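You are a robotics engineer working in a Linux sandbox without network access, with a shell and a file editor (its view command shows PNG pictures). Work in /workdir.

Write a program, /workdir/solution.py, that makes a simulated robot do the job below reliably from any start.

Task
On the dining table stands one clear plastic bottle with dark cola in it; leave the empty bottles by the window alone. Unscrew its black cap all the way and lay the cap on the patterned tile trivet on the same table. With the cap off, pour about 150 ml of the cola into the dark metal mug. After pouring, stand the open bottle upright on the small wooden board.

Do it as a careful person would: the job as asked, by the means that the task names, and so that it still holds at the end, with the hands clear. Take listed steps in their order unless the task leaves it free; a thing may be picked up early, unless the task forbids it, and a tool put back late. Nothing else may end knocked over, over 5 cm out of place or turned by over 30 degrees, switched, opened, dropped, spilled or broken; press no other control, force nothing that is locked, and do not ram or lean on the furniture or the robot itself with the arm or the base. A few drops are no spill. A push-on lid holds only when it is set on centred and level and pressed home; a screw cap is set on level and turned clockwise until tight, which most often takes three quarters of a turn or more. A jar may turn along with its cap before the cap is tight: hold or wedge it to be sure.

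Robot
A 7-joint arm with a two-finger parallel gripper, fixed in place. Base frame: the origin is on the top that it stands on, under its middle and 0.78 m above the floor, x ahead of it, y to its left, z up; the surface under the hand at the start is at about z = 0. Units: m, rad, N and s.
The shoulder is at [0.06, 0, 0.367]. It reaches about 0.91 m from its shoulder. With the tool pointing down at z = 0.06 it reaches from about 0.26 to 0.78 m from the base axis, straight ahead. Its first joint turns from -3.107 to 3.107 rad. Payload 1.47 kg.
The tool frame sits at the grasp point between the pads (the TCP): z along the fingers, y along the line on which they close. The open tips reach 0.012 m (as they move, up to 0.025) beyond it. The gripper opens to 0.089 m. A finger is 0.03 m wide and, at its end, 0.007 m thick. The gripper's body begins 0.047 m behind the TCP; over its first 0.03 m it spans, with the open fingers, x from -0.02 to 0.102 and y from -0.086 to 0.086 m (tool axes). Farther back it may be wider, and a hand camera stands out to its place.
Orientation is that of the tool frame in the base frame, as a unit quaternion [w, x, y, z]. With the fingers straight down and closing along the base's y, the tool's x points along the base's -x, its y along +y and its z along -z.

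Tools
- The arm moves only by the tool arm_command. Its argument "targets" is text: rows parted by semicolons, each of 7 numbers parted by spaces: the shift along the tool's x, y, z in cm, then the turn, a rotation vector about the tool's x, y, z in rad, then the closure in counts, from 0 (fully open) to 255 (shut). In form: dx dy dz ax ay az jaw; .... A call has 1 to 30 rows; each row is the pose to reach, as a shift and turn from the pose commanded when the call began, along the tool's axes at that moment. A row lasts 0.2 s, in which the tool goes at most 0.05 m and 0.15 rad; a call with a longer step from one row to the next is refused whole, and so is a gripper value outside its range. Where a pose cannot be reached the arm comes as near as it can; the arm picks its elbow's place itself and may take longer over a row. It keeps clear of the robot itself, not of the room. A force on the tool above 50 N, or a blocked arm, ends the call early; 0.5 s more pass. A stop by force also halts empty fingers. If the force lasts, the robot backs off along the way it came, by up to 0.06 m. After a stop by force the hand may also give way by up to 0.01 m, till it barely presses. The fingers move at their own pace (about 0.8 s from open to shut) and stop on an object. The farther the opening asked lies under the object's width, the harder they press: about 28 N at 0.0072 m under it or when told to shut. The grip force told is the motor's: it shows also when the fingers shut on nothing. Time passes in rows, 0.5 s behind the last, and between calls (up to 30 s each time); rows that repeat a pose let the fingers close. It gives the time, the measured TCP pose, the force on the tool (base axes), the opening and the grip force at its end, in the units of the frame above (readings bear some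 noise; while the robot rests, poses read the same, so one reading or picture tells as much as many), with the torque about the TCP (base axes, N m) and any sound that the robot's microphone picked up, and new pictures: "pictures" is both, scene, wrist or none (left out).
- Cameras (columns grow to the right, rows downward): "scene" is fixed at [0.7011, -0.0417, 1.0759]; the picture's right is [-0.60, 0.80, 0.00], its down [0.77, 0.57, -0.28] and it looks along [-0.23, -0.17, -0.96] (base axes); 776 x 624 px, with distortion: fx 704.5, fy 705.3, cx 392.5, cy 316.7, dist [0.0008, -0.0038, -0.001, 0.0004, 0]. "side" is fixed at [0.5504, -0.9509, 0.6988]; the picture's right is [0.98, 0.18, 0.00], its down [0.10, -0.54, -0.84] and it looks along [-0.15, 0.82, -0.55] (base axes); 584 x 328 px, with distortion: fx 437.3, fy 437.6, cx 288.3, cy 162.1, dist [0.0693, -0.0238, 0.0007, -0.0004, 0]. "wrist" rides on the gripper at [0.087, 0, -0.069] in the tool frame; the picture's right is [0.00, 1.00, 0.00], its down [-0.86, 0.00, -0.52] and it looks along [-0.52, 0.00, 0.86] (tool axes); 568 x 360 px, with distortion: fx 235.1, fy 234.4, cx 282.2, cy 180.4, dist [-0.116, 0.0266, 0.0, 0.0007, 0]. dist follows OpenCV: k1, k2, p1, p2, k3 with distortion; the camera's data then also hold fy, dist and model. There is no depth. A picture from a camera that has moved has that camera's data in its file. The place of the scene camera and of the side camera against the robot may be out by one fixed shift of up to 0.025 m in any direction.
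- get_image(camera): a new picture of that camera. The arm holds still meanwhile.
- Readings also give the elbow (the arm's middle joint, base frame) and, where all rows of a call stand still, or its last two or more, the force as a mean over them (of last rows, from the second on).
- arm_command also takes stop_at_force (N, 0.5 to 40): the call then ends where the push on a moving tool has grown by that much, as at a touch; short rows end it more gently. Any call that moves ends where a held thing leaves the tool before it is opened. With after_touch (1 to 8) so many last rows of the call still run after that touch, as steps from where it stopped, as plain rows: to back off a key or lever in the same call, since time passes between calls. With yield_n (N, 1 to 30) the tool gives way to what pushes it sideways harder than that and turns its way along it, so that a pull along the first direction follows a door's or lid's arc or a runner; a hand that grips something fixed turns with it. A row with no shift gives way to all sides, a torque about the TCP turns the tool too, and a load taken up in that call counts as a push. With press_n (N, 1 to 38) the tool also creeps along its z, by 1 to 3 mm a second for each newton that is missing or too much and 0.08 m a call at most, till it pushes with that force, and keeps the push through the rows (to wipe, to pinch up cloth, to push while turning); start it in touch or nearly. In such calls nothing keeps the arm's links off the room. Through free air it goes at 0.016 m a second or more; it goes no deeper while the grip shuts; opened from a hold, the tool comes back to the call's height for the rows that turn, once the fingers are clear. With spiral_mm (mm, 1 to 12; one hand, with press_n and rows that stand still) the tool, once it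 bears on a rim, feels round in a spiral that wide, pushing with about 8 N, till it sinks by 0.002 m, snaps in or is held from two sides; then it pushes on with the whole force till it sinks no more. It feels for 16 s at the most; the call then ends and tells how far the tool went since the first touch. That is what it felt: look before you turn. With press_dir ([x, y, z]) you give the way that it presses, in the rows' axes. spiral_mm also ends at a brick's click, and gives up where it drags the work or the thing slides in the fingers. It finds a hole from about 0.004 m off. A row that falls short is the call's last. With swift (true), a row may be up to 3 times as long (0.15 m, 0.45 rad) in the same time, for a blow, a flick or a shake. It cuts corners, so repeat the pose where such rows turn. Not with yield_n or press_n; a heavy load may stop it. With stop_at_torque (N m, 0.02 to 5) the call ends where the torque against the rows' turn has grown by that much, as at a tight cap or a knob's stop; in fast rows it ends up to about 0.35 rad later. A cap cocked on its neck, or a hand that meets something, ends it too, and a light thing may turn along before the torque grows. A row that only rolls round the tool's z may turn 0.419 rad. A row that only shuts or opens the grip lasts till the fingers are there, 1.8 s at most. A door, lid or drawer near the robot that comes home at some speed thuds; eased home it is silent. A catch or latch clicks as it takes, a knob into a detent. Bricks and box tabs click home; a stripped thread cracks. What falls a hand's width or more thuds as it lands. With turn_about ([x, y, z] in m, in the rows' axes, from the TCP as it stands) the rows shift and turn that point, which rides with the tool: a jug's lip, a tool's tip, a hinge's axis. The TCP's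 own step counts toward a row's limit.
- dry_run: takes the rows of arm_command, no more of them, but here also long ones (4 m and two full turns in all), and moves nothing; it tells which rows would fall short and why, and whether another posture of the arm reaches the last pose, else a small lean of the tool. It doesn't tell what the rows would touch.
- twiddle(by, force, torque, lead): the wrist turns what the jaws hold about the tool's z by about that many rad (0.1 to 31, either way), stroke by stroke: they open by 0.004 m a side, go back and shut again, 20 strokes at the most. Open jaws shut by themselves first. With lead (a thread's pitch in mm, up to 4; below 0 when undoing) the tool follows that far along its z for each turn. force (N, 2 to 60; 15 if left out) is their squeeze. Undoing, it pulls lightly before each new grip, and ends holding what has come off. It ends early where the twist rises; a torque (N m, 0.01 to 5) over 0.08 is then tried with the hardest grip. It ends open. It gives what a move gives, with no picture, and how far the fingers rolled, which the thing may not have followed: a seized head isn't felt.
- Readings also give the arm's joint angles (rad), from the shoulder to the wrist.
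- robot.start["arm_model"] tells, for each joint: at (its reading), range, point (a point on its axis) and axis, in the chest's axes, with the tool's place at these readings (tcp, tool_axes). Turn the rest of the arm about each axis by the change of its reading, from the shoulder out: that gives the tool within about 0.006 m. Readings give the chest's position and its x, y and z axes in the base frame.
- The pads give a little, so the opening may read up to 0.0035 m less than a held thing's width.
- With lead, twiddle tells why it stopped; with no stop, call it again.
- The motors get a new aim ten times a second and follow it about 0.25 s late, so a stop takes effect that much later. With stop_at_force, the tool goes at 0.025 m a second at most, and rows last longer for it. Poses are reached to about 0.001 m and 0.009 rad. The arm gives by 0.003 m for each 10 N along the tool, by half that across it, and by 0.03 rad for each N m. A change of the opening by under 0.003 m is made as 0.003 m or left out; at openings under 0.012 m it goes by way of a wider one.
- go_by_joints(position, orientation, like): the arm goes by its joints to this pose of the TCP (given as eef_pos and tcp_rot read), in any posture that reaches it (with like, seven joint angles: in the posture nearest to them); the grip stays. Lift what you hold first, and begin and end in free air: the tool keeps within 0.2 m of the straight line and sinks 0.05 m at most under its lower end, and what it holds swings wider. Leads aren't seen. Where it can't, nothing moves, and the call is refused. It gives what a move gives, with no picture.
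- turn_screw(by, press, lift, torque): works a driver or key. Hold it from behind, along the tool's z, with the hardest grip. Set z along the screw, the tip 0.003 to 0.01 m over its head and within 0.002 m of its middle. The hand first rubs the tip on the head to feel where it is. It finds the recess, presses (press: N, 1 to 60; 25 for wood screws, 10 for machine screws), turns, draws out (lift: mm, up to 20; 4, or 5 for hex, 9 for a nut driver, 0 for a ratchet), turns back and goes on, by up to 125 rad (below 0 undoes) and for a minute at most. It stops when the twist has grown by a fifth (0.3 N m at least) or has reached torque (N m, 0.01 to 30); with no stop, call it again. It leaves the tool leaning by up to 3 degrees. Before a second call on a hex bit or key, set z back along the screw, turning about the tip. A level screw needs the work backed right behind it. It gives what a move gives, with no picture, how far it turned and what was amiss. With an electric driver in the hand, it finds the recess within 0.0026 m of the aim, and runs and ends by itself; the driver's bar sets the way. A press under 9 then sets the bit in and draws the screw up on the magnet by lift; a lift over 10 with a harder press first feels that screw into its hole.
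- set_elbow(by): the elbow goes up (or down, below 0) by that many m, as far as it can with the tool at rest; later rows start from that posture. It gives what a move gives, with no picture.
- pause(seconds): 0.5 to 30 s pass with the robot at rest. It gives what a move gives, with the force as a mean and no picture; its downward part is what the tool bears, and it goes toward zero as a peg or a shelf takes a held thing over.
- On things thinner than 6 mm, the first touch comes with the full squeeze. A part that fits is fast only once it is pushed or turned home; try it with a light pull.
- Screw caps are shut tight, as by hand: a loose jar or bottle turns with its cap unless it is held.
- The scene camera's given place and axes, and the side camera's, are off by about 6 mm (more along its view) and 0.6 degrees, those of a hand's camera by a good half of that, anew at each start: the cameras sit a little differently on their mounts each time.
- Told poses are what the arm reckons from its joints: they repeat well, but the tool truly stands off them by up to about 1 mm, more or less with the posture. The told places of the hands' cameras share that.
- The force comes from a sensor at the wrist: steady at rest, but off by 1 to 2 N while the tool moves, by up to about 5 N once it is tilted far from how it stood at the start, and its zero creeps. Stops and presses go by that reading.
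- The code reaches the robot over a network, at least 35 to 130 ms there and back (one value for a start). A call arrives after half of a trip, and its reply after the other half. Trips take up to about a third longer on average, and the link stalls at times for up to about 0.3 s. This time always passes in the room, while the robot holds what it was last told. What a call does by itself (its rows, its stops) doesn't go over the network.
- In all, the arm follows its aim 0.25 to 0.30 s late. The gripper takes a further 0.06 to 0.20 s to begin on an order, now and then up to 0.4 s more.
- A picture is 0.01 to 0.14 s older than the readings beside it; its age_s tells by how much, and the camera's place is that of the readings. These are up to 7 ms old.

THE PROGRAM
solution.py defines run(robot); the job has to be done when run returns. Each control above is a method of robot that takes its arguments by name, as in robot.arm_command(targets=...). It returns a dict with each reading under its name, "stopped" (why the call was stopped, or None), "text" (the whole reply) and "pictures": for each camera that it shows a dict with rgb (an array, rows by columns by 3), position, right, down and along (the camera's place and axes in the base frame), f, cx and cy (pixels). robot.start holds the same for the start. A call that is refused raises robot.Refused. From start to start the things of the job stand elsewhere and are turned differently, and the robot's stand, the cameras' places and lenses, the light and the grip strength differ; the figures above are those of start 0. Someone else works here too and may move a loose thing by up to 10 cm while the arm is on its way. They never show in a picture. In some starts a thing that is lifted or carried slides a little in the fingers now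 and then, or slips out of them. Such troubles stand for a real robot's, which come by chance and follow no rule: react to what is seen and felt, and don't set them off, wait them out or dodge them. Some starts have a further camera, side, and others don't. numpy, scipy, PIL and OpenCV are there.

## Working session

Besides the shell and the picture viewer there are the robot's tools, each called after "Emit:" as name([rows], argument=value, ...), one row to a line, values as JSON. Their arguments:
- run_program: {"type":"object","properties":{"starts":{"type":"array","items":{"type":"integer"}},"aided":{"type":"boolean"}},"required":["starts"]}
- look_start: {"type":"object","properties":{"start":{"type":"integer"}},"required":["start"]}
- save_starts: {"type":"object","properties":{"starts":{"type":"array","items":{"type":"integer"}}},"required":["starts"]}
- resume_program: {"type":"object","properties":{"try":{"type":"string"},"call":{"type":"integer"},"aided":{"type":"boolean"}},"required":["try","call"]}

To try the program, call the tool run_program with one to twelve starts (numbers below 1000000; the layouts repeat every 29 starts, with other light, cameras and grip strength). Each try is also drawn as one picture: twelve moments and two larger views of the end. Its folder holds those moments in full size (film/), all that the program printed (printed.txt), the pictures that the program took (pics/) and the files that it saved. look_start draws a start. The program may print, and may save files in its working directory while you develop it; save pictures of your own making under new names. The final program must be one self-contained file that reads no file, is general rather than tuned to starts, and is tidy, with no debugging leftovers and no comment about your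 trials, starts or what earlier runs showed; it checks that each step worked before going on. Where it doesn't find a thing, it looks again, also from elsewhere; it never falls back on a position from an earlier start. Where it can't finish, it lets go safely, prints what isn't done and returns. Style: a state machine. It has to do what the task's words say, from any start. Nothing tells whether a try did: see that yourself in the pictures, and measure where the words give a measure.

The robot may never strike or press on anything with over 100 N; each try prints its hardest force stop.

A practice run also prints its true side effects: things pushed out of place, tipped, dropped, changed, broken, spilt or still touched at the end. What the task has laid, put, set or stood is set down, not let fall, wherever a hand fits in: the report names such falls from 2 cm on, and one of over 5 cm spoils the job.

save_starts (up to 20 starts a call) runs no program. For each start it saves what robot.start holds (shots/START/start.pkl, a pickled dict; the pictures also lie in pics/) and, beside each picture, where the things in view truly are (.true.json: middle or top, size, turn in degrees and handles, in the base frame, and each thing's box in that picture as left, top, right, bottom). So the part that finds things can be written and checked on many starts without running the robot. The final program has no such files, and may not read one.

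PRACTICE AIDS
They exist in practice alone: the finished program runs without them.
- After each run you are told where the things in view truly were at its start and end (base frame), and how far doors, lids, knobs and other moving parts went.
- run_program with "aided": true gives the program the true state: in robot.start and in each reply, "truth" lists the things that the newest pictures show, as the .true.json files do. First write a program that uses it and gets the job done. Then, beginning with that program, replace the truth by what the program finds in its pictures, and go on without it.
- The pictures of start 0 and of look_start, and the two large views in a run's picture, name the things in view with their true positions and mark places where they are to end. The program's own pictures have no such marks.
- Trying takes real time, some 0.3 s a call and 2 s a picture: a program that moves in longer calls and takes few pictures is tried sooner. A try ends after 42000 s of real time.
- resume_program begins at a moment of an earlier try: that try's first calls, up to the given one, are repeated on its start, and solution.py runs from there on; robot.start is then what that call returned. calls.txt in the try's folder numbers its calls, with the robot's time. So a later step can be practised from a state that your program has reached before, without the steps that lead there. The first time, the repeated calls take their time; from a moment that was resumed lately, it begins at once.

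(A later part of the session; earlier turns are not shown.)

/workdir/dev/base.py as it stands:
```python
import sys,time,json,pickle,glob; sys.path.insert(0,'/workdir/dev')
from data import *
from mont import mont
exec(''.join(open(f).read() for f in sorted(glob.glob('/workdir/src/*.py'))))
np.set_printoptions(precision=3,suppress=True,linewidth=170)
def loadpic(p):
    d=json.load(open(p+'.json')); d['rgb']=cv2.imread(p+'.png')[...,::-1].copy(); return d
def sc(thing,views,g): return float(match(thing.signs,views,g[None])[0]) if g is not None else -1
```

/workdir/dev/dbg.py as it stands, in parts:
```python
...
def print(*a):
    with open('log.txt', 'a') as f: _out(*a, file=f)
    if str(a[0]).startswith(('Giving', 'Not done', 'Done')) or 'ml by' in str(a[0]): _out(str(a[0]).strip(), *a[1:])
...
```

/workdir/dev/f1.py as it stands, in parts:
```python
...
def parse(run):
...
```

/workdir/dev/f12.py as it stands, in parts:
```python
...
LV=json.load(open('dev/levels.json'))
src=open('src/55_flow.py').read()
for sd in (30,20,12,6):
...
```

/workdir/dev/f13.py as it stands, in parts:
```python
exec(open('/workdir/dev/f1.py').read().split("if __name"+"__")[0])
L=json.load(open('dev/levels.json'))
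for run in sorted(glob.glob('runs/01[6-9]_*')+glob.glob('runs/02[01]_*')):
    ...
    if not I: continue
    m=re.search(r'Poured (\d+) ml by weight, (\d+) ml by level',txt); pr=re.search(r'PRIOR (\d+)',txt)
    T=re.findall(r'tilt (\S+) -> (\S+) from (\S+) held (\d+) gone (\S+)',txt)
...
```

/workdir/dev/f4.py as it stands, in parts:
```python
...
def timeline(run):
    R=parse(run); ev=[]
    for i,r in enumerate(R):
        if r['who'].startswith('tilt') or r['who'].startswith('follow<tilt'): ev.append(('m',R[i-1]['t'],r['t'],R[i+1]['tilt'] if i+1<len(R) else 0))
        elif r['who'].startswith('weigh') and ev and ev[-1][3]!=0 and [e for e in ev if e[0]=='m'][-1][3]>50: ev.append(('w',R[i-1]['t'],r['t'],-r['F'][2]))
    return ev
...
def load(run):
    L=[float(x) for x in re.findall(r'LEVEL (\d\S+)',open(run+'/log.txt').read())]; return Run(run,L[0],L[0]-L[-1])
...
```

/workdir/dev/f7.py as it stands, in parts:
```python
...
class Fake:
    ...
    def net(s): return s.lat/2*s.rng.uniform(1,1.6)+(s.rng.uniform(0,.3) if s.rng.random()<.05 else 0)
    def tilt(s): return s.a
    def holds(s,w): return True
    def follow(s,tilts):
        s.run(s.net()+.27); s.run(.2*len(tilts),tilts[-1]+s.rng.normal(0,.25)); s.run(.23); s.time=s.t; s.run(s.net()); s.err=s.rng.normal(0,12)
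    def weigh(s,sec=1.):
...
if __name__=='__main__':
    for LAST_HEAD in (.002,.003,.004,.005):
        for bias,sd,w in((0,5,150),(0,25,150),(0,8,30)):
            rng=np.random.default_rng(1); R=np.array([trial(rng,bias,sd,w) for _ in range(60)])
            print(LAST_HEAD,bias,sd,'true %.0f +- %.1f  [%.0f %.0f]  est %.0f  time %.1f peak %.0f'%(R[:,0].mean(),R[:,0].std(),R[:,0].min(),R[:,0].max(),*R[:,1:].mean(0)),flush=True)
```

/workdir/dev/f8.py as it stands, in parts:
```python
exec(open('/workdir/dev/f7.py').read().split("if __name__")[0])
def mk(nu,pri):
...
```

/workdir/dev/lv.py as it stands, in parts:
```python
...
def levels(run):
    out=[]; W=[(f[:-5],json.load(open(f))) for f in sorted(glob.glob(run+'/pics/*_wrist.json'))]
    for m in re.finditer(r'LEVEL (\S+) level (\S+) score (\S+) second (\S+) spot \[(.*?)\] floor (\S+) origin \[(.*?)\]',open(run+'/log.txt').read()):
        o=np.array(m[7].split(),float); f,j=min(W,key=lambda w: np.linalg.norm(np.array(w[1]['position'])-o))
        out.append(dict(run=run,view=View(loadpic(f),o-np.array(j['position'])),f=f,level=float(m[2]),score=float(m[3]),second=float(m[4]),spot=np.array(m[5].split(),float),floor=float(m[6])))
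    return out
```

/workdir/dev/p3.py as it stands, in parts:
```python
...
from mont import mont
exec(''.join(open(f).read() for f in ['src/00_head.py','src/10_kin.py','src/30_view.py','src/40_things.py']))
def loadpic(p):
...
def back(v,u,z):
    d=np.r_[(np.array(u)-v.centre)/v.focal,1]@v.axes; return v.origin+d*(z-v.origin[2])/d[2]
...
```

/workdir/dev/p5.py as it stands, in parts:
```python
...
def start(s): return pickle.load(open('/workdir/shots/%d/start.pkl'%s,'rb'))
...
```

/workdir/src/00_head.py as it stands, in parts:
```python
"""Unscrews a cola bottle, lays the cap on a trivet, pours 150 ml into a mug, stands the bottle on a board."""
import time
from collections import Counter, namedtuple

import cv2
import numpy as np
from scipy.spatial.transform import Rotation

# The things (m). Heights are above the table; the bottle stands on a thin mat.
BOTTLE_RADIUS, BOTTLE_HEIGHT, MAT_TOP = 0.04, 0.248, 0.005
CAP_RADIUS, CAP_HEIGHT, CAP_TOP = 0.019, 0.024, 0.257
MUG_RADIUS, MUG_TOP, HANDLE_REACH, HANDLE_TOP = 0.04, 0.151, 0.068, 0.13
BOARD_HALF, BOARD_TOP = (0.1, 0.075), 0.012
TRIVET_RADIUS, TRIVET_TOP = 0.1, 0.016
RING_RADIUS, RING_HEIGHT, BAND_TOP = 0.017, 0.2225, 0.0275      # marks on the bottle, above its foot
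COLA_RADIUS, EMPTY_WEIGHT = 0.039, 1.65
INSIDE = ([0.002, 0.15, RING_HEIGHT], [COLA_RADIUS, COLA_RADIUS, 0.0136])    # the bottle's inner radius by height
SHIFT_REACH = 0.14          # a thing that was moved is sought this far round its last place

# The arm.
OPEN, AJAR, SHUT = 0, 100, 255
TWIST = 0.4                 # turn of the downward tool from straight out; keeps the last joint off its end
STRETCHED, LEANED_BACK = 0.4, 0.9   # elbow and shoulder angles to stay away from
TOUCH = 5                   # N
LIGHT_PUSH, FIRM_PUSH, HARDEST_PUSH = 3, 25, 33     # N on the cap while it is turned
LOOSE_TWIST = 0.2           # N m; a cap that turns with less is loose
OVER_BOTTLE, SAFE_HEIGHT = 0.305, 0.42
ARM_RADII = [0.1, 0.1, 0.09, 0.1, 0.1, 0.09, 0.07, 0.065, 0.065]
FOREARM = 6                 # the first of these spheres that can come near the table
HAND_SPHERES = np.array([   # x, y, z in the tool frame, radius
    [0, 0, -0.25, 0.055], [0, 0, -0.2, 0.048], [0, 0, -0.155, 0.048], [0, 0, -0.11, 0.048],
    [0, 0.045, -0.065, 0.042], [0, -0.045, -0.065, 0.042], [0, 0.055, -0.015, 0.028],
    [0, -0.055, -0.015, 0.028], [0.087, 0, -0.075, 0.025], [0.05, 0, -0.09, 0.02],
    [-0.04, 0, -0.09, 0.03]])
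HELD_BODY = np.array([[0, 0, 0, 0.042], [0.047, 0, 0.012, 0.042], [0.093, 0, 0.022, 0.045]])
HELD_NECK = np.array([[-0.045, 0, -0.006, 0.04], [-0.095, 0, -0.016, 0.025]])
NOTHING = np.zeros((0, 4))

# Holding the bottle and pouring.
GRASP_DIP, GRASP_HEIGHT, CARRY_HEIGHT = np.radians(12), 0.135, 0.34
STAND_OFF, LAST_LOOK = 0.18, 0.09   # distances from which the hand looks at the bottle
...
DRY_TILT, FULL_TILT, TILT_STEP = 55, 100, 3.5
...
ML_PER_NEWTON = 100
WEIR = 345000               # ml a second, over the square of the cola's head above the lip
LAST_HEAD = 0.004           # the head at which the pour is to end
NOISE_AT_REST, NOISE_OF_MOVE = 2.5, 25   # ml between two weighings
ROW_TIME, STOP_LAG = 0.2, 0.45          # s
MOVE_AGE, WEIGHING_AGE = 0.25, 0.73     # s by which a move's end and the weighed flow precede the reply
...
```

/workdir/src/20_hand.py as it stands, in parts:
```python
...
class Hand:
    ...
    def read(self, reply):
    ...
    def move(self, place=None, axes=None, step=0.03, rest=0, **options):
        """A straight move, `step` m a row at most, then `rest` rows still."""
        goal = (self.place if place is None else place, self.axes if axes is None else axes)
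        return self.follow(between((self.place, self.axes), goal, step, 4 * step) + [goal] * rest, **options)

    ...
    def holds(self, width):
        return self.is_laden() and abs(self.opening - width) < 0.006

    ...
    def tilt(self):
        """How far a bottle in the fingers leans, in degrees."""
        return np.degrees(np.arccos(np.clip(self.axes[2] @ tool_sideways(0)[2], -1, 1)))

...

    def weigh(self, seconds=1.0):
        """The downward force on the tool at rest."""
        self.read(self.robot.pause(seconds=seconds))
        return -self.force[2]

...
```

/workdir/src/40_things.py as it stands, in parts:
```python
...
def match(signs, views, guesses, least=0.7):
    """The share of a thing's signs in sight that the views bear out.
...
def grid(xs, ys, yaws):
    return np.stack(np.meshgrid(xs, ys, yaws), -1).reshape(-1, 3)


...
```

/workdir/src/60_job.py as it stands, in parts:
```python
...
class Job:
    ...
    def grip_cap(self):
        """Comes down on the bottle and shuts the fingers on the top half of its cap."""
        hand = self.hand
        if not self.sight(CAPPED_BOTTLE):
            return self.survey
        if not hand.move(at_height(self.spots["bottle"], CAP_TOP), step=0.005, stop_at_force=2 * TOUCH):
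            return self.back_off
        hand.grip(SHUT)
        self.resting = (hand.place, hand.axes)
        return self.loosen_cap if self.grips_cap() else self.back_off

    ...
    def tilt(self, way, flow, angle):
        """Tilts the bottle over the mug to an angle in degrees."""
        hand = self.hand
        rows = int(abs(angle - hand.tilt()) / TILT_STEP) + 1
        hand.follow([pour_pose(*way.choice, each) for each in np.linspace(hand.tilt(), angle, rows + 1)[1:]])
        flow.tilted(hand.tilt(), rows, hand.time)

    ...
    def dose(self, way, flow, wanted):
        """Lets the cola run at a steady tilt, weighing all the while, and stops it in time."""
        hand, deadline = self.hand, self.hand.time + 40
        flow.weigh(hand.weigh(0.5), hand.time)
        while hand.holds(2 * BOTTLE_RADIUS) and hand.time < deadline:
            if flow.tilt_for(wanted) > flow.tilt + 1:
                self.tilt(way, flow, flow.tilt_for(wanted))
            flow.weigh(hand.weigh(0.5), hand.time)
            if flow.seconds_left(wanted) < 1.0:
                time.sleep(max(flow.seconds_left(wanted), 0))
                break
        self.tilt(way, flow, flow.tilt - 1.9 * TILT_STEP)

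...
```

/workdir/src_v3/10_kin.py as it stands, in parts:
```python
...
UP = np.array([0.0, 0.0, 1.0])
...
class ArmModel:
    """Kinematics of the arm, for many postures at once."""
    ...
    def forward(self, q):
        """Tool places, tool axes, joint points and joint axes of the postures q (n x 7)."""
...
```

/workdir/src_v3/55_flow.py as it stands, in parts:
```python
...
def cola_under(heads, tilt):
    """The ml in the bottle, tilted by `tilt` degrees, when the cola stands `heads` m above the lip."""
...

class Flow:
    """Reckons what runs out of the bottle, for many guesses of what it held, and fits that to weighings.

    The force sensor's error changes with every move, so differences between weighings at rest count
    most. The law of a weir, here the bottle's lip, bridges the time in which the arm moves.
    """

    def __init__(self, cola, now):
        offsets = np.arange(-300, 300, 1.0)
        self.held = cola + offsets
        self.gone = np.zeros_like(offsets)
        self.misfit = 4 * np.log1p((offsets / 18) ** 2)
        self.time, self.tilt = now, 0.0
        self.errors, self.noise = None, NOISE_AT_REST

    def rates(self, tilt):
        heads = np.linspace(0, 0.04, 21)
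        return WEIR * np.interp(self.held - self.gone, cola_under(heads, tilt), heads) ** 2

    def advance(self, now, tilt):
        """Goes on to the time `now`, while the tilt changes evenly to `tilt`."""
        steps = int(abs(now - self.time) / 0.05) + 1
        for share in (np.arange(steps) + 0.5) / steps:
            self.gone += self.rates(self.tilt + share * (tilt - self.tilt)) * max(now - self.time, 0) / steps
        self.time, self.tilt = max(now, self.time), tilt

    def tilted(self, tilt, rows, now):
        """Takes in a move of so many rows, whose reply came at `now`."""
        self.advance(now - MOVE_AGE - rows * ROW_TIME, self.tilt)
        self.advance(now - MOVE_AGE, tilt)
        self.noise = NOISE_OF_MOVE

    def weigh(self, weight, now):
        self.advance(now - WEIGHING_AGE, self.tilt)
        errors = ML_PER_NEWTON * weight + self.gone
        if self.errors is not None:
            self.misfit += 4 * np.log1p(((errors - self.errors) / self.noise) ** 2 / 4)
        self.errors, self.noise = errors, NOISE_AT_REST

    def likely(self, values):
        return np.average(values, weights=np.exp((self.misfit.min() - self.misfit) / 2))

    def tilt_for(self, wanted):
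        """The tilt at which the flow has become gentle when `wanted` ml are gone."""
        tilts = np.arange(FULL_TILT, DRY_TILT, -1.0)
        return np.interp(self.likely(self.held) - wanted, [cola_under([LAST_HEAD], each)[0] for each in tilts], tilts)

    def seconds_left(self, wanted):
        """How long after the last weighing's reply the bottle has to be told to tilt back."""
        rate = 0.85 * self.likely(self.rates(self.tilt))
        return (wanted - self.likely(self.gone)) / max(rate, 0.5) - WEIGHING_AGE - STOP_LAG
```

```bash
cd /workdir; grep -n "PRIOR" -A45 runs/021_start121/log.txt | cut -c1-260
```

```text
124:      PRIOR 709
125-   . 136.0 tilt<_tl<pour [0.399  0.2916 0.2242] F [ 0.77  0.67 -8.8 ] M [-0.27, 0.31, 0.08] w 0.0792 28.0 q [-0.04  0.43  0.19  2.35  1.43  1.42 -0.58]  
126-      tilt 55.00 -> 54.70 from 0.28 held 709 gone 0.0
127-      HELD have_moved tilt 55 t 136.0
128-      STANDS mug sight 0.21 borne 0.81 [0.002 0.002 0.   ] 
129-   . 137.3 weigh<dose<pour [0.3987 0.2917 0.2247] F [ 0.76  0.71 -8.6 ] M [-0.3, 0.3, 0.08] w 0.0792 27.7 q [-0.04  0.43  0.19  2.35  1.43  1.42 -0.59]  
130-      flow w 8.600 held 709 gone 0.0 rate 0.0
131-   . 140.6 tilt<_tl<dose<pour [0.412  0.2962 0.1883] F [ 0.37  0.37 -8.1 ] M [-0.24, 0.26, 0.02] w 0.0792 28.0 q [-0.04  0.62  0.18  2.26  1.47  1.46 -1.18]  
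132-      tilt 83.32 -> 83.18 from 55.04 held 709 gone 7.8
133-   . 141.6 weigh<dose<pour [0.4123 0.2953 0.1875] F [ 0.77  0.36 -7.99] M [-0.21, 0.26, 0.08] w 0.0792 27.8 q [-0.04  0.62  0.18  2.26  1.47  1.47 -1.18]  
134-      flow w 7.990 held 711 gone 35.6 rate 44.7
135-   . 142.7 weigh<dose<pour [0.4123 0.2953 0.1875] F [ 0.86  0.4  -7.76] M [-0.22, 0.26, 0.08] w 0.0792 27.7 q [-0.04  0.62  0.18  2.26  1.47  1.47 -1.18]  
136-      flow w 7.760 held 688 gone 60.1 rate 22.9
137-   . 143.8 weigh<dose<pour [0.4123 0.2953 0.1875] F [ 0.84  0.38 -7.58] M [-0.23, 0.24, 0.08] w 0.0792 27.3 q [-0.04  0.62  0.18  2.26  1.47  1.47 -1.18]  
138-      flow w 7.580 held 676 gone 73.0 rate 14.7
139-   . 144.9 weigh<dose<pour [0.4123 0.2953 0.1875] F [ 0.85  0.38 -7.48] M [-0.21, 0.24, 0.09] w 0.0792 27.7 q [-0.04  0.62  0.18  2.26  1.47  1.47 -1.18]  
140-      flow w 7.480 held 667 gone 79.9 rate 10.3
141-   . 145.7 tilt<_tl<dose<pour [0.4116 0.2962 0.1897] F [ 0.87  0.57 -7.  ] M [-0.26, 0.22, 0.1] w 0.0792 27.9 q [-0.04  0.62  0.18  2.26  1.48  1.47 -1.2 ]  
142-      tilt 84.40 -> 84.51 from 83.25 held 667 gone 92.7
143-   . 146.7 weigh<dose<pour [0.4116 0.2962 0.1896] F [ 0.84  0.66 -6.91] M [-0.25, 0.23, 0.09] w 0.0792 28.0 q [-0.04  0.62  0.18  2.26  1.48  1.47 -1.2 ]  
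144-      flow w 6.910 held 668 gone 103.8 rate 18.2
145-   . 147.8 weigh<dose<pour [0.4116 0.2962 0.1896] F [ 0.84  0.66 -6.79] M [-0.25, 0.23, 0.09] w 0.0792 28.1 q [-0.04  0.62  0.18  2.26  1.48  1.47 -1.2 ]  
146-      flow w 6.790 held 663 gone 117.2 rate 13.0
147-   . 148.9 weigh<dose<pour [0.4116 0.2962 0.1896] F [ 0.85  0.66 -6.69] M [-0.25, 0.22, 0.08] w 0.0792 27.7 q [-0.04  0.62  0.18  2.26  1.48  1.47 -1.2 ]  
148-      flow w 6.690 held 661 gone 127.9 rate 9.8
149-   . 149.9 weigh<dose<pour [0.4116 0.2962 0.1896] F [ 0.84  0.66 -6.59] M [-0.25, 0.22, 0.08] w 0.0792 27.9 q [-0.04  0.62  0.18  2.26  1.48  1.47 -1.2 ]  
150-      flow w 6.590 held 662 gone 137.3 rate 7.9
151-   . 151.7 tilt<_tl<dose<pour [0.4113 0.297  0.1853] F [ 0.77  1.67 -6.5 ] M [-0.25, 0.27, 0.09] w 0.0792 28.0 q [-0.03  0.61  0.18  2.26  1.47  1.44 -1.08]  
152-      tilt 77.86 -> 77.78 from 84.54 held 662 gone 149.9
153-   . 157.0 tilt<_tl<pour [0.3179 0.2578 0.3397] F [ 1.47  0.77 -6.7 ] M [-0.11, -0.01, 0.16] w 0.0792 27.8 q [-0.04 -0.1   0.13  2.55  1.22  1.6   0.64]  
154-      tilt 0.00 -> 0.57 from 77.78 held 662 gone 149.9
155- 157.0 s  carry_bottle
156-      HELD have_moved tilt 1 t 157.0
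157-      LEVEL 507.9399258955027 level 0.1063 score 0.68 second 0.38 spot [0.3164 0.2615 0.    ] floor 0.2047 origin [0.3509 0.1793 0.2725]
158-      STANDS mug sight 0.35 borne 0.64 [-0.002 -0.002  0.   ] 
159-      STANDS board sight 1.00 borne 0.88 [-0.002 -0.002  0.   ] 
160- 157.0 s  stand_bottle
161-   . 160.1 move<stand_bottle [0.4329 0.4027 0.3381] F [ 0.67  0.77 -7.6 ] M [0.0, 0.01, 0.06] w 0.0792 27.8 q [0.16 0.52 0.27 1.76 1.14 1.55 0.88]  
162-      HELD have_moved tilt 1 t 160.1
163-      LEVEL 517.974486990334 level 0.1084 score 0.68 second 0.38 spot [0.4305 0.4059 0.    ] floor 0.2031 origin [0.4848 0.334  0.2716]
164-      STANDS mug sight 0.92 borne 0.82 [0. 0. 0.] 
165-      STANDS board sight 0.43 borne 0.84 [-0.004 -0.004  0.   ] 
166-   . 162.3 move<stand_bottle [0.4354 0.4029 0.2182] F [ 1.17  1.07 -6.4 ] M [-0.14, -0.06, 0.14] w 0.0792 27.3 q [0.18 0.77 0.26 1.71 1.1  1.45 0.7 ]  
167-   . 165.6 move<touch_down<stand_bottle [0.4343 0.4033 0.1547] F [ 0.97  1.17 -6.5 ] M [-0.15, -0.06, 0.14] w 0.0792 28.7 q [0.2  0.92 0.25 1.65 1.09 1.42 0.62]  
168-   . 167.4 move<touch_down<stand_bottle [0.4343 0.4032 0.1469] F [ 0.87  0.77 -3.8 ] M [-0.16, -0.13, 0.08] w 0.0792 27.7 q [0.2  0.94 0.25 1.64 1.09 1.41 0.61] stopped in row 7: the force on the tool changed by as much as was aske 
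169-   . 168.6 move<touch_down<stand_bottle [0.4343 0.4032 0.1469] F [ 1.37  0.57 -4.1 ] M [-0.04, -0.01, 0.1] w 0.0792 28.0 q [0.2  0.94 0.25 1.64 1.09 1.41 0.61] stopped in row 3: the force on the tool changed by as much as was aske 
```

```bash
cd /workdir; ls runs/021_start121; grep -n " 13[5-9]\.\| 14[0-6]\." runs/021_start121/calls.txt | cut -c1-900; head -5 runs/021_start121/calls.txt | cut -c1-400
```

```text
calls.txt
film
film.png
log.txt
pics
printed.txt
solution.py
86:86 136.0 s arm_command
87:87 136.1 s get_image
88:88 136.2 s get_image
89:89 137.3 s pause
90:90 140.6 s arm_command
91:91 141.6 s pause
92:92 142.7 s pause
93:93 143.8 s pause
94:94 144.9 s pause
95:95 145.7 s arm_command
96:96 146.7 s pause
1 6.7 s go_by_joints
2 6.8 s get_image
3 6.9 s get_image
4 8.3 s go_by_joints
5 8.4 s get_image
```

```bash
cd /workdir; cat > dev/f14.py <<'E'
exec(open('/workdir/dev/f1.py').read().split("if __name"+"__")[0])
from collections import defaultdict
D=defaultdict(list); P=[]
for run in sorted(glob.glob('runs/01[6-9]_*')+glob.glob('runs/02[01]_*')):
    lines=open(run+'/log.txt').read().split('\n'); prev=None; last=None
    for l in lines:
        m=re.match(r'\s+\. (\S+) (\S+) ',l)
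        if m:
            prev,last=last,(float(m[1]),m[2])
            if m[2].startswith('weigh<dose') and prev[1].startswith(('weigh<dose','tilt<_tl<dose')): P.append(round(last[0]-prev[0],1))
        m=re.match(r'\s+tilt (\S+) -> (\S+) from (\S+)',l)
        if m:
            a,b=float(m[3]),float(m[1]); rows=int(abs(a-b)/3.5)+1
            kind='dry' if a<5 else 'back' if b<1 else 'stop' if b<a else 'first' if a<57 else 'more'
            D[kind].append(round(last[0]-prev[0]-0.2*rows,1))
for k,v in D.items(): print(k,sorted(Counter(v).items()))
print(sorted(Counter(P).items()))
E
python3 dev/f14.py
```

```text
dry [(0.7, 4), (0.8, 14), (0.9, 14), (1.0, 4), (1.1, 7), (1.2, 2), (1.6, 1)]
first [(0.5, 3), (0.6, 15), (0.7, 16), (0.8, 4), (0.9, 3), (1.5, 1)]
stop [(0.6, 3), (0.7, 2), (0.8, 3), (0.9, 2), (1.0, 2), (1.1, 2), (1.2, 3), (1.3, 7), (1.4, 4), (1.5, 10), (1.6, 2), (1.7, 1), (1.8, 1)]
back [(0.6, 20), (0.7, 15), (0.8, 6), (0.9, 2), (1.0, 2), (1.4, 1)]
more [(0.6, 1)]
[(1.0, 127), (1.1, 230), (1.2, 16), (1.3, 2)]
```

```bash
cd /workdir; python3 - <<'E'
s=open('src/55_flow.py').read()
old=s[s.index('class Flow:'):s.index('    def likely(')]
new='''class Flow:
    """Reckons what runs out of the bottle, for many guesses of what it held, and fits that to weighings.

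    The force sensor's error changes with every move, so differences between weighings at rest count
    most. The law of a weir, here the bottle's lip, bridges the time in which the arm moves. Where a
    move's reply is late, the guesses also differ in the share of that delay that came after the move.
    """

    def __init__(self, cola, now):
        offsets, self.delay_after, _ = grid(np.arange(-300, 300, 1.0), [0, 0.5, 1], 0).T
        self.held = cola + offsets
        self.gone = np.zeros_like(offsets)
        self.misfit = 4 * np.log1p((offsets / 18) ** 2)
        self.time, self.tilt = now, 0.0
        self.errors, self.noise = None, NOISE_AT_REST

    def rates(self, tilt):
        heads = np.linspace(0, 0.04, 21)
        return WEIR * np.interp(self.held - self.gone, cola_under(heads, tilt), heads) ** 2

    def advance(self, seconds, tilt):
        """Lets some seconds pass, which may differ by guess, while the tilt changes evenly to `tilt`."""
        steps = int(np.max(np.abs(seconds)) / 0.05) + 1
        for share in (np.arange(steps) + 0.5) / steps:
            self.gone += self.rates(self.tilt + share * (tilt - self.tilt)) * seconds / steps
        self.tilt = tilt

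    def tilted(self, tilt, rows, asked, now):
        """Takes in a move of so many rows that was asked for at the time `asked` and answered at `now`."""
        after = self.delay_after * max(now - asked - rows * ROW_TIME - CALL_TIME, 0)
        self.advance(now - MOVE_AGE - rows * ROW_TIME - after - self.time, self.tilt)
        self.advance(rows * ROW_TIME, tilt)
        self.advance(after, tilt)
        self.time, self.noise = now - MOVE_AGE, NOISE_OF_MOVE

    def weigh(self, weight, now):
        self.advance(now - WEIGHING_AGE - self.time, self.tilt)
        errors = ML_PER_NEWTON * weight + self.gone
        if self.errors is not None:
            self.misfit += 4 * np.log1p(((errors - self.errors) / self.noise) ** 2 / 4)
        self.time, self.errors, self.noise = now - WEIGHING_AGE, errors, NOISE_AT_REST

'''
open('src/55_flow.py','w').write(s.replace(old,new))
s=open('src/00_head.py').read()
s=s.replace("ROW_TIME, STOP_LAG = 0.2, 0.45          # s","ROW_TIME, CALL_TIME, STOP_LAG = 0.2, 0.6, 0.45   # s")
open('src/00_head.py','w').write(s)
E
cat > dev/f15.py <<'E'
exec(open('/workdir/dev/f1.py').read().split("if __name"+"__")[0])
import f4
def replay(run,V0,show=False):
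    ev=f4.timeline(run); fl=Flow(V0,ev[0][1]); a=0
    for e in ev:
        if e[0]=='m':
            stop=50<e[3]<a
            fl.tilted(e[3],int(abs(e[3]-a)/3.5)+1,e[2]-1 if stop else e[1],e[2]); a=e[3]
            if a==0: break
        else: fl.weigh(e[3],e[2])
        if show: print(e[0],e[2],'held %.0f gone %.0f after %.2f tilt_for %.1f'%(fl.likely(fl.held),fl.likely(fl.gone),fl.likely(fl.delay_after),fl.tilt_for(150)))
    return fl.likely(fl.gone),fl.likely(fl.held)-V0
LV=json.load(open('dev/levels.json'))
for run in sorted(glob.glob('runs/01[89]_*')+glob.glob('runs/02[01]_*')):
    txt=open(run+'/log.txt').read(); m=re.search(r'Poured (\d+) ml by weight, (\d+) ml by level',txt); pr=re.search(r'PRIOR (\d+)',txt)
    if m and txt.count('PRIOR')==1: LV[run]=(float(pr[1]),float(pr[1])-float(m[2]))
E=[]
for r,(a,b) in LV.items():
    g,h=replay(r,a); E.append(g-(a-b)); print(r[5:],'level %.0f flow %.0f held %+.0f'%(a-b,g,h))
print(np.mean(E),np.std(E))
t=time.time(); replay('runs/021_start121',709,True); print(time.time()-t)
E
python3 dev/f15.py
```

```text
016_start103 level 123 flow 125 held +11
016_start104 level 136 flow 144 held -3
016_start105 level 136 flow 144 held -9
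017_start106 level 138 flow 137 held +21
017_start107 level 152 flow 141 held -3
017_start108 level 136 flow 141 held +7
017_start109 level 140 flow 152 held +14
017_start110 level 168 flow 154 held +5
017_start111 level 155 flow 157 held +1
017_start112 level 156 flow 149 held +3
017_start113 level 126 flow 134 held +16
017_start115 level 163 flow 162 held -4
017_start116 level 146 flow 148 held +3
017_start117 level 152 flow 148 held +3
019_start15 level 143 flow 146 held +17
019_start21 level 151 flow 150 held -11
020_start17 level 151 flow 152 held -2
020_start20 level 143 flow 157 held +3
021_start118 level 158 flow 153 held +4
021_start120 level 149 flow 152 held -4
021_start121 level 198 flow 188 held -9
021_start122 level 138 flow 149 held +3
021_start123 level 149 flow 145 held +15
021_start124 level 149 flow 151 held +0
021_start125 level 168 flow 150 held -5
021_start126 level 162 flow 150 held +9
021_start128 level 145 flow 148 held +1
021_start129 level 140 flow 150 held -24
0.1739372901876699 8.079512238717125
m 136.0 held 709 gone 0 after 0.50 tilt_for 83.3
w 137.3 held 709 gone 0 after 0.50 tilt_for 83.3
m 140.6 held 709 gone 30 after 0.50 tilt_for 83.3
w 141.6 held 710 gone 54 after 0.56 tilt_for 83.3
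w 142.7 held 702 gone 86 after 0.90 tilt_for 83.5
w 143.8 held 703 gone 104 after 0.92 tilt_for 83.5
w 144.9 held 701 gone 116 after 0.94 tilt_for 83.5
m 145.7 held 701 gone 128 after 0.94 tilt_for 83.5
w 146.7 held 702 gone 139 after 0.94 tilt_for 83.5
w 147.8 held 700 gone 155 after 0.94 tilt_for 83.5
w 148.9 held 700 gone 166 after 0.95 tilt_for 83.5
w 149.9 held 700 gone 175 after 0.95 tilt_for 83.5
m 151.7 held 700 gone 188 after 0.95 tilt_for 83.5
m 157.0 held 700 gone 188 after 0.95 tilt_for 83.5
0.07358646392822266
```

```bash
cd /workdir; python3 - <<'E'
s=open('src/60_job.py').read()
s=s.replace('''        hand = self.hand
        rows = int(abs(angle - hand.tilt()) / TILT_STEP) + 1
''','''        hand, asked = self.hand, self.hand.time
        rows = int(abs(angle - hand.tilt()) / TILT_STEP) + 1
''').replace("flow.tilted(hand.tilt(), rows, hand.time)","flow.tilted(hand.tilt(), rows, asked, hand.time)")
s=s.replace("time.sleep(max(flow.seconds_left(wanted), 0))","hand.wait(max(flow.seconds_left(wanted), 0))")
open('src/60_job.py','w').write(s)
s=open('src/20_hand.py').read()
s=s.replace('''    def weigh(self, seconds=1.0):''','''    def wait(self, seconds):
        time.sleep(seconds)
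        self.time += seconds

    def weigh(self, seconds=1.0):''')
open('src/20_hand.py','w').write(s)
s=open('dev/f7.py').read()
s=s.replace("    def holds(s,w): return True\n","    def holds(s,w): return True\n    def wait(s,T): s.run(T); s.time+=T\n")
s=s.replace("s.run(s.net()+.27); s.run(.2*len(tilts),tilts[-1]+s.rng.normal(0,.25)); s.run(.23);","d=LATE*s.rng.uniform(.5,1.1); u=s.rng.choice([0,.5,1]); s.run(s.net()+.27+d*(1-u)); s.run(.2*len(tilts),tilts[-1]+s.rng.normal(0,.25)); s.run(.23+d*u);")
s=s.replace("for LAST_HEAD in (.002,.003,.004,.005):","for LATE in (0,1):").replace("print(LAST_HEAD,","print(LATE,")
open('dev/f7.py','w').write(s)
E
python3 dev/f7.py
```

```text
0 0 5 true 152 +- 8.1  [130 169]  est 149  time 11.6 peak 48
0 0 25 true 151 +- 11.9  [132 191]  est 149  time 11.6 peak 49
0 0 8 true 32 +- 5.6  [21 50]  est 29  time 7.1 peak 11
1 0 5 true 154 +- 9.7  [126 180]  est 152  time 12.7 peak 47
1 0 25 true 155 +- 16.1  [102 196]  est 152  time 12.6 peak 48
1 0 8 true 35 +- 7.5  [19 52]  est 32  time 8.3 peak 11
```

```bash
cd /workdir; cat > dev/s1.py <<'E'
exec(open('/workdir/dev/f1.py').read().split("if __name"+"__")[0])
st=pickle.load(open('shots/0/start.pkl','rb'))
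def com(V,tilt):
    z=np.arange(0.002,0.248,0.002); r=np.interp(z,*INSIDE); x=np.linspace(-1,1,41); X=np.outer(r,x); Z=np.outer(z,np.ones(41)); W=np.outer(r*r,2*np.sqrt(1-x*x))*0.05*0.002*1e6
    t=np.radians(tilt); h=Z*np.cos(t)-X*np.sin(t); o=np.argsort(h.ravel()); c=np.cumsum(W.ravel()[o]); k=o[c<V]; w=W.ravel()[k]
    return (w@(Z.ravel()[k]-0.135))/w.sum()*np.sin(t)+(w@X.ravel()[k])/w.sum()*np.cos(t)
for run in sorted(glob.glob('runs/01[6-9]_*')+glob.glob('runs/02[01]_*')):
    txt=open(run+'/log.txt').read(); R=parse(run); pr=re.findall(r'PRIOR (\d+)',txt)
    I=[i for i,r in enumerate(R) if r['who'].startswith('weigh<dose')]; S=[r for r in R if 'touch_down<stand' in r['who']]
    if not I or not S or len(pr)!=1: continue
    model=ArmModel(st); r=R[I[0]]; T=model.forward(r['q'][None])[1][0]; a=T[:,2]*[1,1,0]; 
    up=-T[:,0]*np.cos(GRASP_DIP)-T[:,2]*np.sin(GRASP_DIP); toward=up*[1,1,0]; toward/=np.linalg.norm(toward); n=np.cross(UP,toward)
    tare=[x for x in R[:I[0]] if x['who'].startswith('weigh<tare')][-1]; lift=[x for x in R[:I[0]] if x['who'].startswith('weigh<lift')][-1]
    V=float(pr[0]); Wt=V/100+1.65; T0=model.forward(tare['q'][None])[1][0]
    Mn=r['M']@n; exp=V/100*com(V,55)
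    print(run[5:].ljust(13),'slide %5.1f'%(1e3*(S[-1]['p'][2]-0.147)),'Mn %.3f exp %.3f  -> %.1f mm'%(Mn,exp,1e3*(exp-Mn)/Wt/np.sin(np.radians(55))),'tare M tool',T0.T@tare['M'],'F.toward %.2f Fz+W %.2f'%(r['F']@toward,r['F'][2]+Wt),'side',np.sign(n@T[:,2]))
E
python3 dev/s1.py
```

```text
  File "/workdir/dev/s1.py", line 13, in <module>
    tare=[x for x in R[:I[0]] if x['who'].startswith('weigh<tare')][-1]; lift=[x for x in R[:I[0]] if x['who'].startswith('weigh<lift')][-1]
                                                                              ~~~~~~~~~~~~~~~~~~~~~~~~~~~~~~~~~~~~~~~~~~~~~~~~~~~~~~~~~~^^^^
IndexError: list index out of range
```

```bash
cd /workdir; sed -i "s/; lift=\[x for x in R\[:I\[0\]\] if x\['who'\].startswith('weigh<lift')\]\[-1\]//" dev/s1.py; python3 dev/s1.py
```

```text
016_start103  slide   8.6 Mn -0.376 exp -0.322  -> 7.1 mm tare M tool [ 0.007  0.026 -0.031] F.toward -0.26 Fz+W 0.47 side 1.0
016_start104  slide   0.0 Mn -0.171 exp -0.323  -> -23.9 mm tare M tool [ 0.035  0.017 -0.07 ] F.toward 0.00 Fz+W 0.57 side -1.0
016_start105  slide  12.8 Mn -0.336 exp -0.323  -> 2.2 mm tare M tool [-0.136  0.199 -0.029] F.toward 0.07 Fz+W -0.11 side 1.0
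017_start106  slide   0.0 Mn -0.345 exp -0.324  -> 2.9 mm tare M tool [-0.041  0.063 -0.001] F.toward -0.01 Fz+W 0.09 side 1.0
017_start107  slide  -0.1 Mn -0.358 exp -0.325  -> 5.2 mm tare M tool [ 0.129 -0.078  0.016] F.toward -0.25 Fz+W 1.24 side 1.0
017_start108  slide   6.3 Mn -0.449 exp -0.326  -> 17.0 mm tare M tool [ 0.154  0.012 -0.002] F.toward 1.01 Fz+W 1.20 side -1.0
017_start109  slide  -0.6 Mn -0.354 exp -0.324  -> 4.1 mm tare M tool [-0.02  -0.    -0.004] F.toward 0.19 Fz+W -0.04 side 1.0
017_start110  slide  -0.3 Mn -0.362 exp -0.325  -> 5.7 mm tare M tool [0.029 0.042 0.01 ] F.toward -0.06 Fz+W -0.04 side 1.0
017_start111  slide  13.1 Mn -0.393 exp -0.326  -> 9.3 mm tare M tool [ 0.148 -0.134  0.03 ] F.toward -1.34 Fz+W 1.21 side 1.0
017_start112  slide   0.2 Mn -0.328 exp -0.318  -> 1.7 mm tare M tool [-0.057 -0.021 -0.021] F.toward 0.48 Fz+W 0.45 side -1.0
017_start113  slide   0.6 Mn -0.370 exp -0.318  -> 6.6 mm tare M tool [ 0.051  0.059 -0.001] F.toward -0.05 Fz+W 0.01 side 1.0
017_start115  slide   2.6 Mn -0.380 exp -0.322  -> 9.3 mm tare M tool [ 0.021 -0.085 -0.001] F.toward 0.12 Fz+W 0.33 side 1.0
017_start116  slide   0.1 Mn -0.340 exp -0.326  -> 2.1 mm tare M tool [-0.001 -0.07   0.004] F.toward 0.19 Fz+W -0.15 side 1.0
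017_start117  slide   8.3 Mn -0.310 exp -0.322  -> -1.7 mm tare M tool [-0.379 -0.776 -0.014] F.toward -0.23 Fz+W 0.04 side -1.0
019_start15   slide   1.0 Mn -0.351 exp -0.323  -> 3.7 mm tare M tool [ 0.032 -0.018 -0.007] F.toward -0.06 Fz+W -0.08 side -1.0
019_start21   slide  -0.2 Mn -0.332 exp -0.319  -> 2.2 mm tare M tool [ 0.016 -0.168 -0.023] F.toward 0.11 Fz+W 1.16 side -1.0
020_start17   slide  19.0 Mn -0.425 exp -0.326  -> 14.6 mm tare M tool [-0.045  0.117  0.023] F.toward -1.38 Fz+W 0.72 side 1.0
020_start20   slide   6.4 Mn -0.342 exp -0.326  -> 2.3 mm tare M tool [-0.002  0.019  0.011] F.toward -0.24 Fz+W -0.31 side 1.0
021_start118  slide   8.4 Mn -0.279 exp -0.323  -> -5.9 mm tare M tool [ 0.132 -0.077 -0.093] F.toward 0.34 Fz+W -0.27 side -1.0
021_start120  slide  -0.5 Mn -0.431 exp -0.327  -> 15.3 mm tare M tool [0.026 0.397 0.01 ] F.toward 0.91 Fz+W 0.45 side 1.0
021_start121  slide  -0.1 Mn -0.391 exp -0.326  -> 9.1 mm tare M tool [-0.025  0.036 -0.027] F.toward -0.97 Fz+W 0.14 side -1.0
021_start122  slide   0.3 Mn -0.443 exp -0.324  -> 16.1 mm tare M tool [-0.041 -0.047 -0.048] F.toward -0.59 Fz+W 0.66 side 1.0
021_start123  slide  17.3 Mn -0.465 exp -0.324  -> 19.1 mm tare M tool [-0.349  0.247 -0.033] F.toward -0.36 Fz+W -0.11 side -1.0
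021_start124  slide  10.7 Mn -0.442 exp -0.326  -> 16.3 mm tare M tool [-0.014  0.169 -0.03 ] F.toward 0.20 Fz+W 0.00 side 1.0
021_start125  slide   9.3 Mn -0.407 exp -0.326  -> 12.0 mm tare M tool [ 0.093  0.066 -0.006] F.toward 0.08 Fz+W 0.01 side 1.0
021_start126  slide   7.2 Mn -0.404 exp -0.322  -> 10.8 mm tare M tool [-0.124  0.054  0.007] F.toward -0.30 Fz+W -0.02 side 1.0
021_start128  slide   0.1 Mn -0.364 exp -0.326  -> 5.6 mm tare M tool [-0.26  -0.256 -0.019] F.toward 0.53 Fz+W 0.28 side 1.0
021_start129  slide   8.0 Mn -0.370 exp -0.323  -> 6.3 mm tare M tool [0.014 0.146 0.033] F.toward 0.29 Fz+W -0.12 side -1.0
```

```bash
cd /workdir; python3 - <<'E'
s=open('src/60_job.py').read()
for name,doc in {
 'lay_cap':'Carries the cap to the trivet, looking at that twice on the way, and sets it down by touch.',
 'carry_bottle':'Checks the grip, the mug and the board before the bottle is taken to one of them.',
 'pour':'Tilts the bottle over the mug, first only so far that nothing runs, and takes it upright again.',
 'stand_bottle':'Sets the bottle down on the board by touch, lets go and draws back.',
 'let_go':'Ends a job that cannot be finished with nothing in the fingers.',
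 'run':'Goes from state to state, and tells at the end what is not done.',
}.items():
    old='    def %s(self):\n'%name
    assert s.count(old)==1,name
    s=s.replace(old,old+'        """%s"""\n'%doc)
open('src/60_job.py','w').write(s)
open('src/00_head.py','w').write('''"""Unscrews a cola bottle, lays the cap on a trivet, pours 150 ml into a mug, stands the bottle on a board."""
import time
from collections import Counter, namedtuple

import cv2
import numpy as np
from scipy.spatial.transform import Rotation

# The things (m). Heights are above the table; the bottle stands on a thin mat.
BOTTLE_RADIUS, BOTTLE_HEIGHT, MAT_TOP = 0.04, 0.248, 0.005
CAP_RADIUS, CAP_HEIGHT, CAP_TOP = 0.019, 0.024, 0.257
MUG_RADIUS, MUG_TOP, HANDLE_REACH, HANDLE_TOP = 0.04, 0.151, 0.068, 0.13
BOARD_HALF, BOARD_TOP = (0.1, 0.075), 0.012
TRIVET_RADIUS, TRIVET_TOP = 0.1, 0.016
RING_RADIUS, RING_HEIGHT, BAND_TOP = 0.017, 0.2225, 0.0275  # marks on the bottle, above its foot
COLA_RADIUS = 0.039
INSIDE = ([0.002, 0.15, RING_HEIGHT], [COLA_RADIUS, COLA_RADIUS, 0.0136])  # the bottle's inner radius by height
EMPTY_WEIGHT = 1.65  # N
SHIFT_REACH = 0.14  # a thing that was moved is sought this far round its last place

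# The arm.
OPEN, AJAR, SHUT = 0, 100, 255
TWIST = 0.4  # turn of the downward tool from straight out; keeps the last joint off its end
STRETCHED, LEANED_BACK = 0.4, 0.9  # elbow and shoulder angles to stay away from
TOUCH = 5  # N
LIGHT_PUSH, FIRM_PUSH, HARDEST_PUSH = 3, 25, 33  # N on the cap while it is turned
LOOSE_TWIST = 0.2  # N m; a cap that turns with less is loose
OVER_BOTTLE, SAFE_HEIGHT = 0.305, 0.42
ARM_RADII = [0.1, 0.1, 0.09, 0.1, 0.1, 0.09, 0.07, 0.065, 0.065]  # of spheres from the shoulder to the wrist
FOREARM = 6  # the first of these spheres that can come near the table
HAND_SPHERES = np.array([  # x, y, z in the tool frame, radius
    [0, 0, -0.25, 0.055], [0, 0, -0.2, 0.048], [0, 0, -0.155, 0.048], [0, 0, -0.11, 0.048],
    [0, 0.045, -0.065, 0.042], [0, -0.045, -0.065, 0.042], [0, 0.055, -0.015, 0.028],
    [0, -0.055, -0.015, 0.028], [0.087, 0, -0.075, 0.025], [0.05, 0, -0.09, 0.02],
    [-0.04, 0, -0.09, 0.03]])
HELD_BODY = np.array([[0, 0, 0, 0.042], [0.047, 0, 0.012, 0.042], [0.093, 0, 0.022, 0.045]])
HELD_NECK = np.array([[-0.045, 0, -0.006, 0.04], [-0.095, 0, -0.016, 0.025]])
NOTHING = np.zeros((0, 4))

# Holding the bottle and pouring.
GRASP_DIP, GRASP_HEIGHT, CARRY_HEIGHT = np.radians(12), 0.135, 0.34
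STAND_OFF, LAST_LOOK = 0.18, 0.09  # distances from which the hand looks at the bottle
GRASP_SHORT = 0.004  # the TCP stays short of the bottle's axis, to keep the palm off it
DRY_TILT, FULL_TILT, TILT_STEP = 55, 100, 3.5  # degrees
LIP_HEIGHT = ([0, 20, 40, 55, 70, 80, 90], [0.453, 0.42, 0.35, 0.28, 0.212, 0.193, 0.183])  # by tilt
DOSE, ENOUGH = 150, 130  # ml
ML_PER_NEWTON = 100
WEIR = 345000  # ml a second, over the square of the cola's head above the lip
LAST_HEAD = 0.004  # the head at which the pour is to end
NOISE_AT_REST, NOISE_OF_MOVE = 2.5, 25  # ml between two weighings
ROW_TIME, CALL_TIME, STOP_LAG = 0.2, 0.6, 0.45  # s for a row, for a call besides its rows, and to stop the flow
MOVE_AGE, WEIGHING_AGE = 0.25, 0.73  # s by which a move's end and the weighed flow precede the reply

# Pictures.
FAINT_EDGE = 0.012  # slope of the log brightness, per pixel, that counts as half an edge
YAW_STEP = np.radians(10)
CIRCLE = np.radians(np.arange(0, 360, 15))
SURVEY_HEIGHT = 0.54
SURVEYS = [(-0.25, 0.33), (-0.45, 0.45), (-0.8, 0.3), (0.3, 0.4)]  # bearing and radius of the hand's rounds


class Stuck(Exception):
    """The job cannot go on."""


''')
E
bash dev/build.sh; awk 'length>120{print FILENAME": "FNR}' solution.py; python3 - <<'E'
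import re
s=open('/workdir/solution.py').read()
from collections import Counter
c=Counter(re.findall(r'[A-Za-z_]\w+',s))
print([n for n in set(re.findall(r'\b[A-Z][A-Z_]+\b',s)+re.findall(r'def (\w+)',s)) if c[n]<2])
E
python3 -m pyflakes solution.py 2>&1 | head; rm -rf src_v4; cp -r src src_v4; bash dev/build.sh dbg
```

```text
['TCP']
python3.13: No module named pyflakes
```

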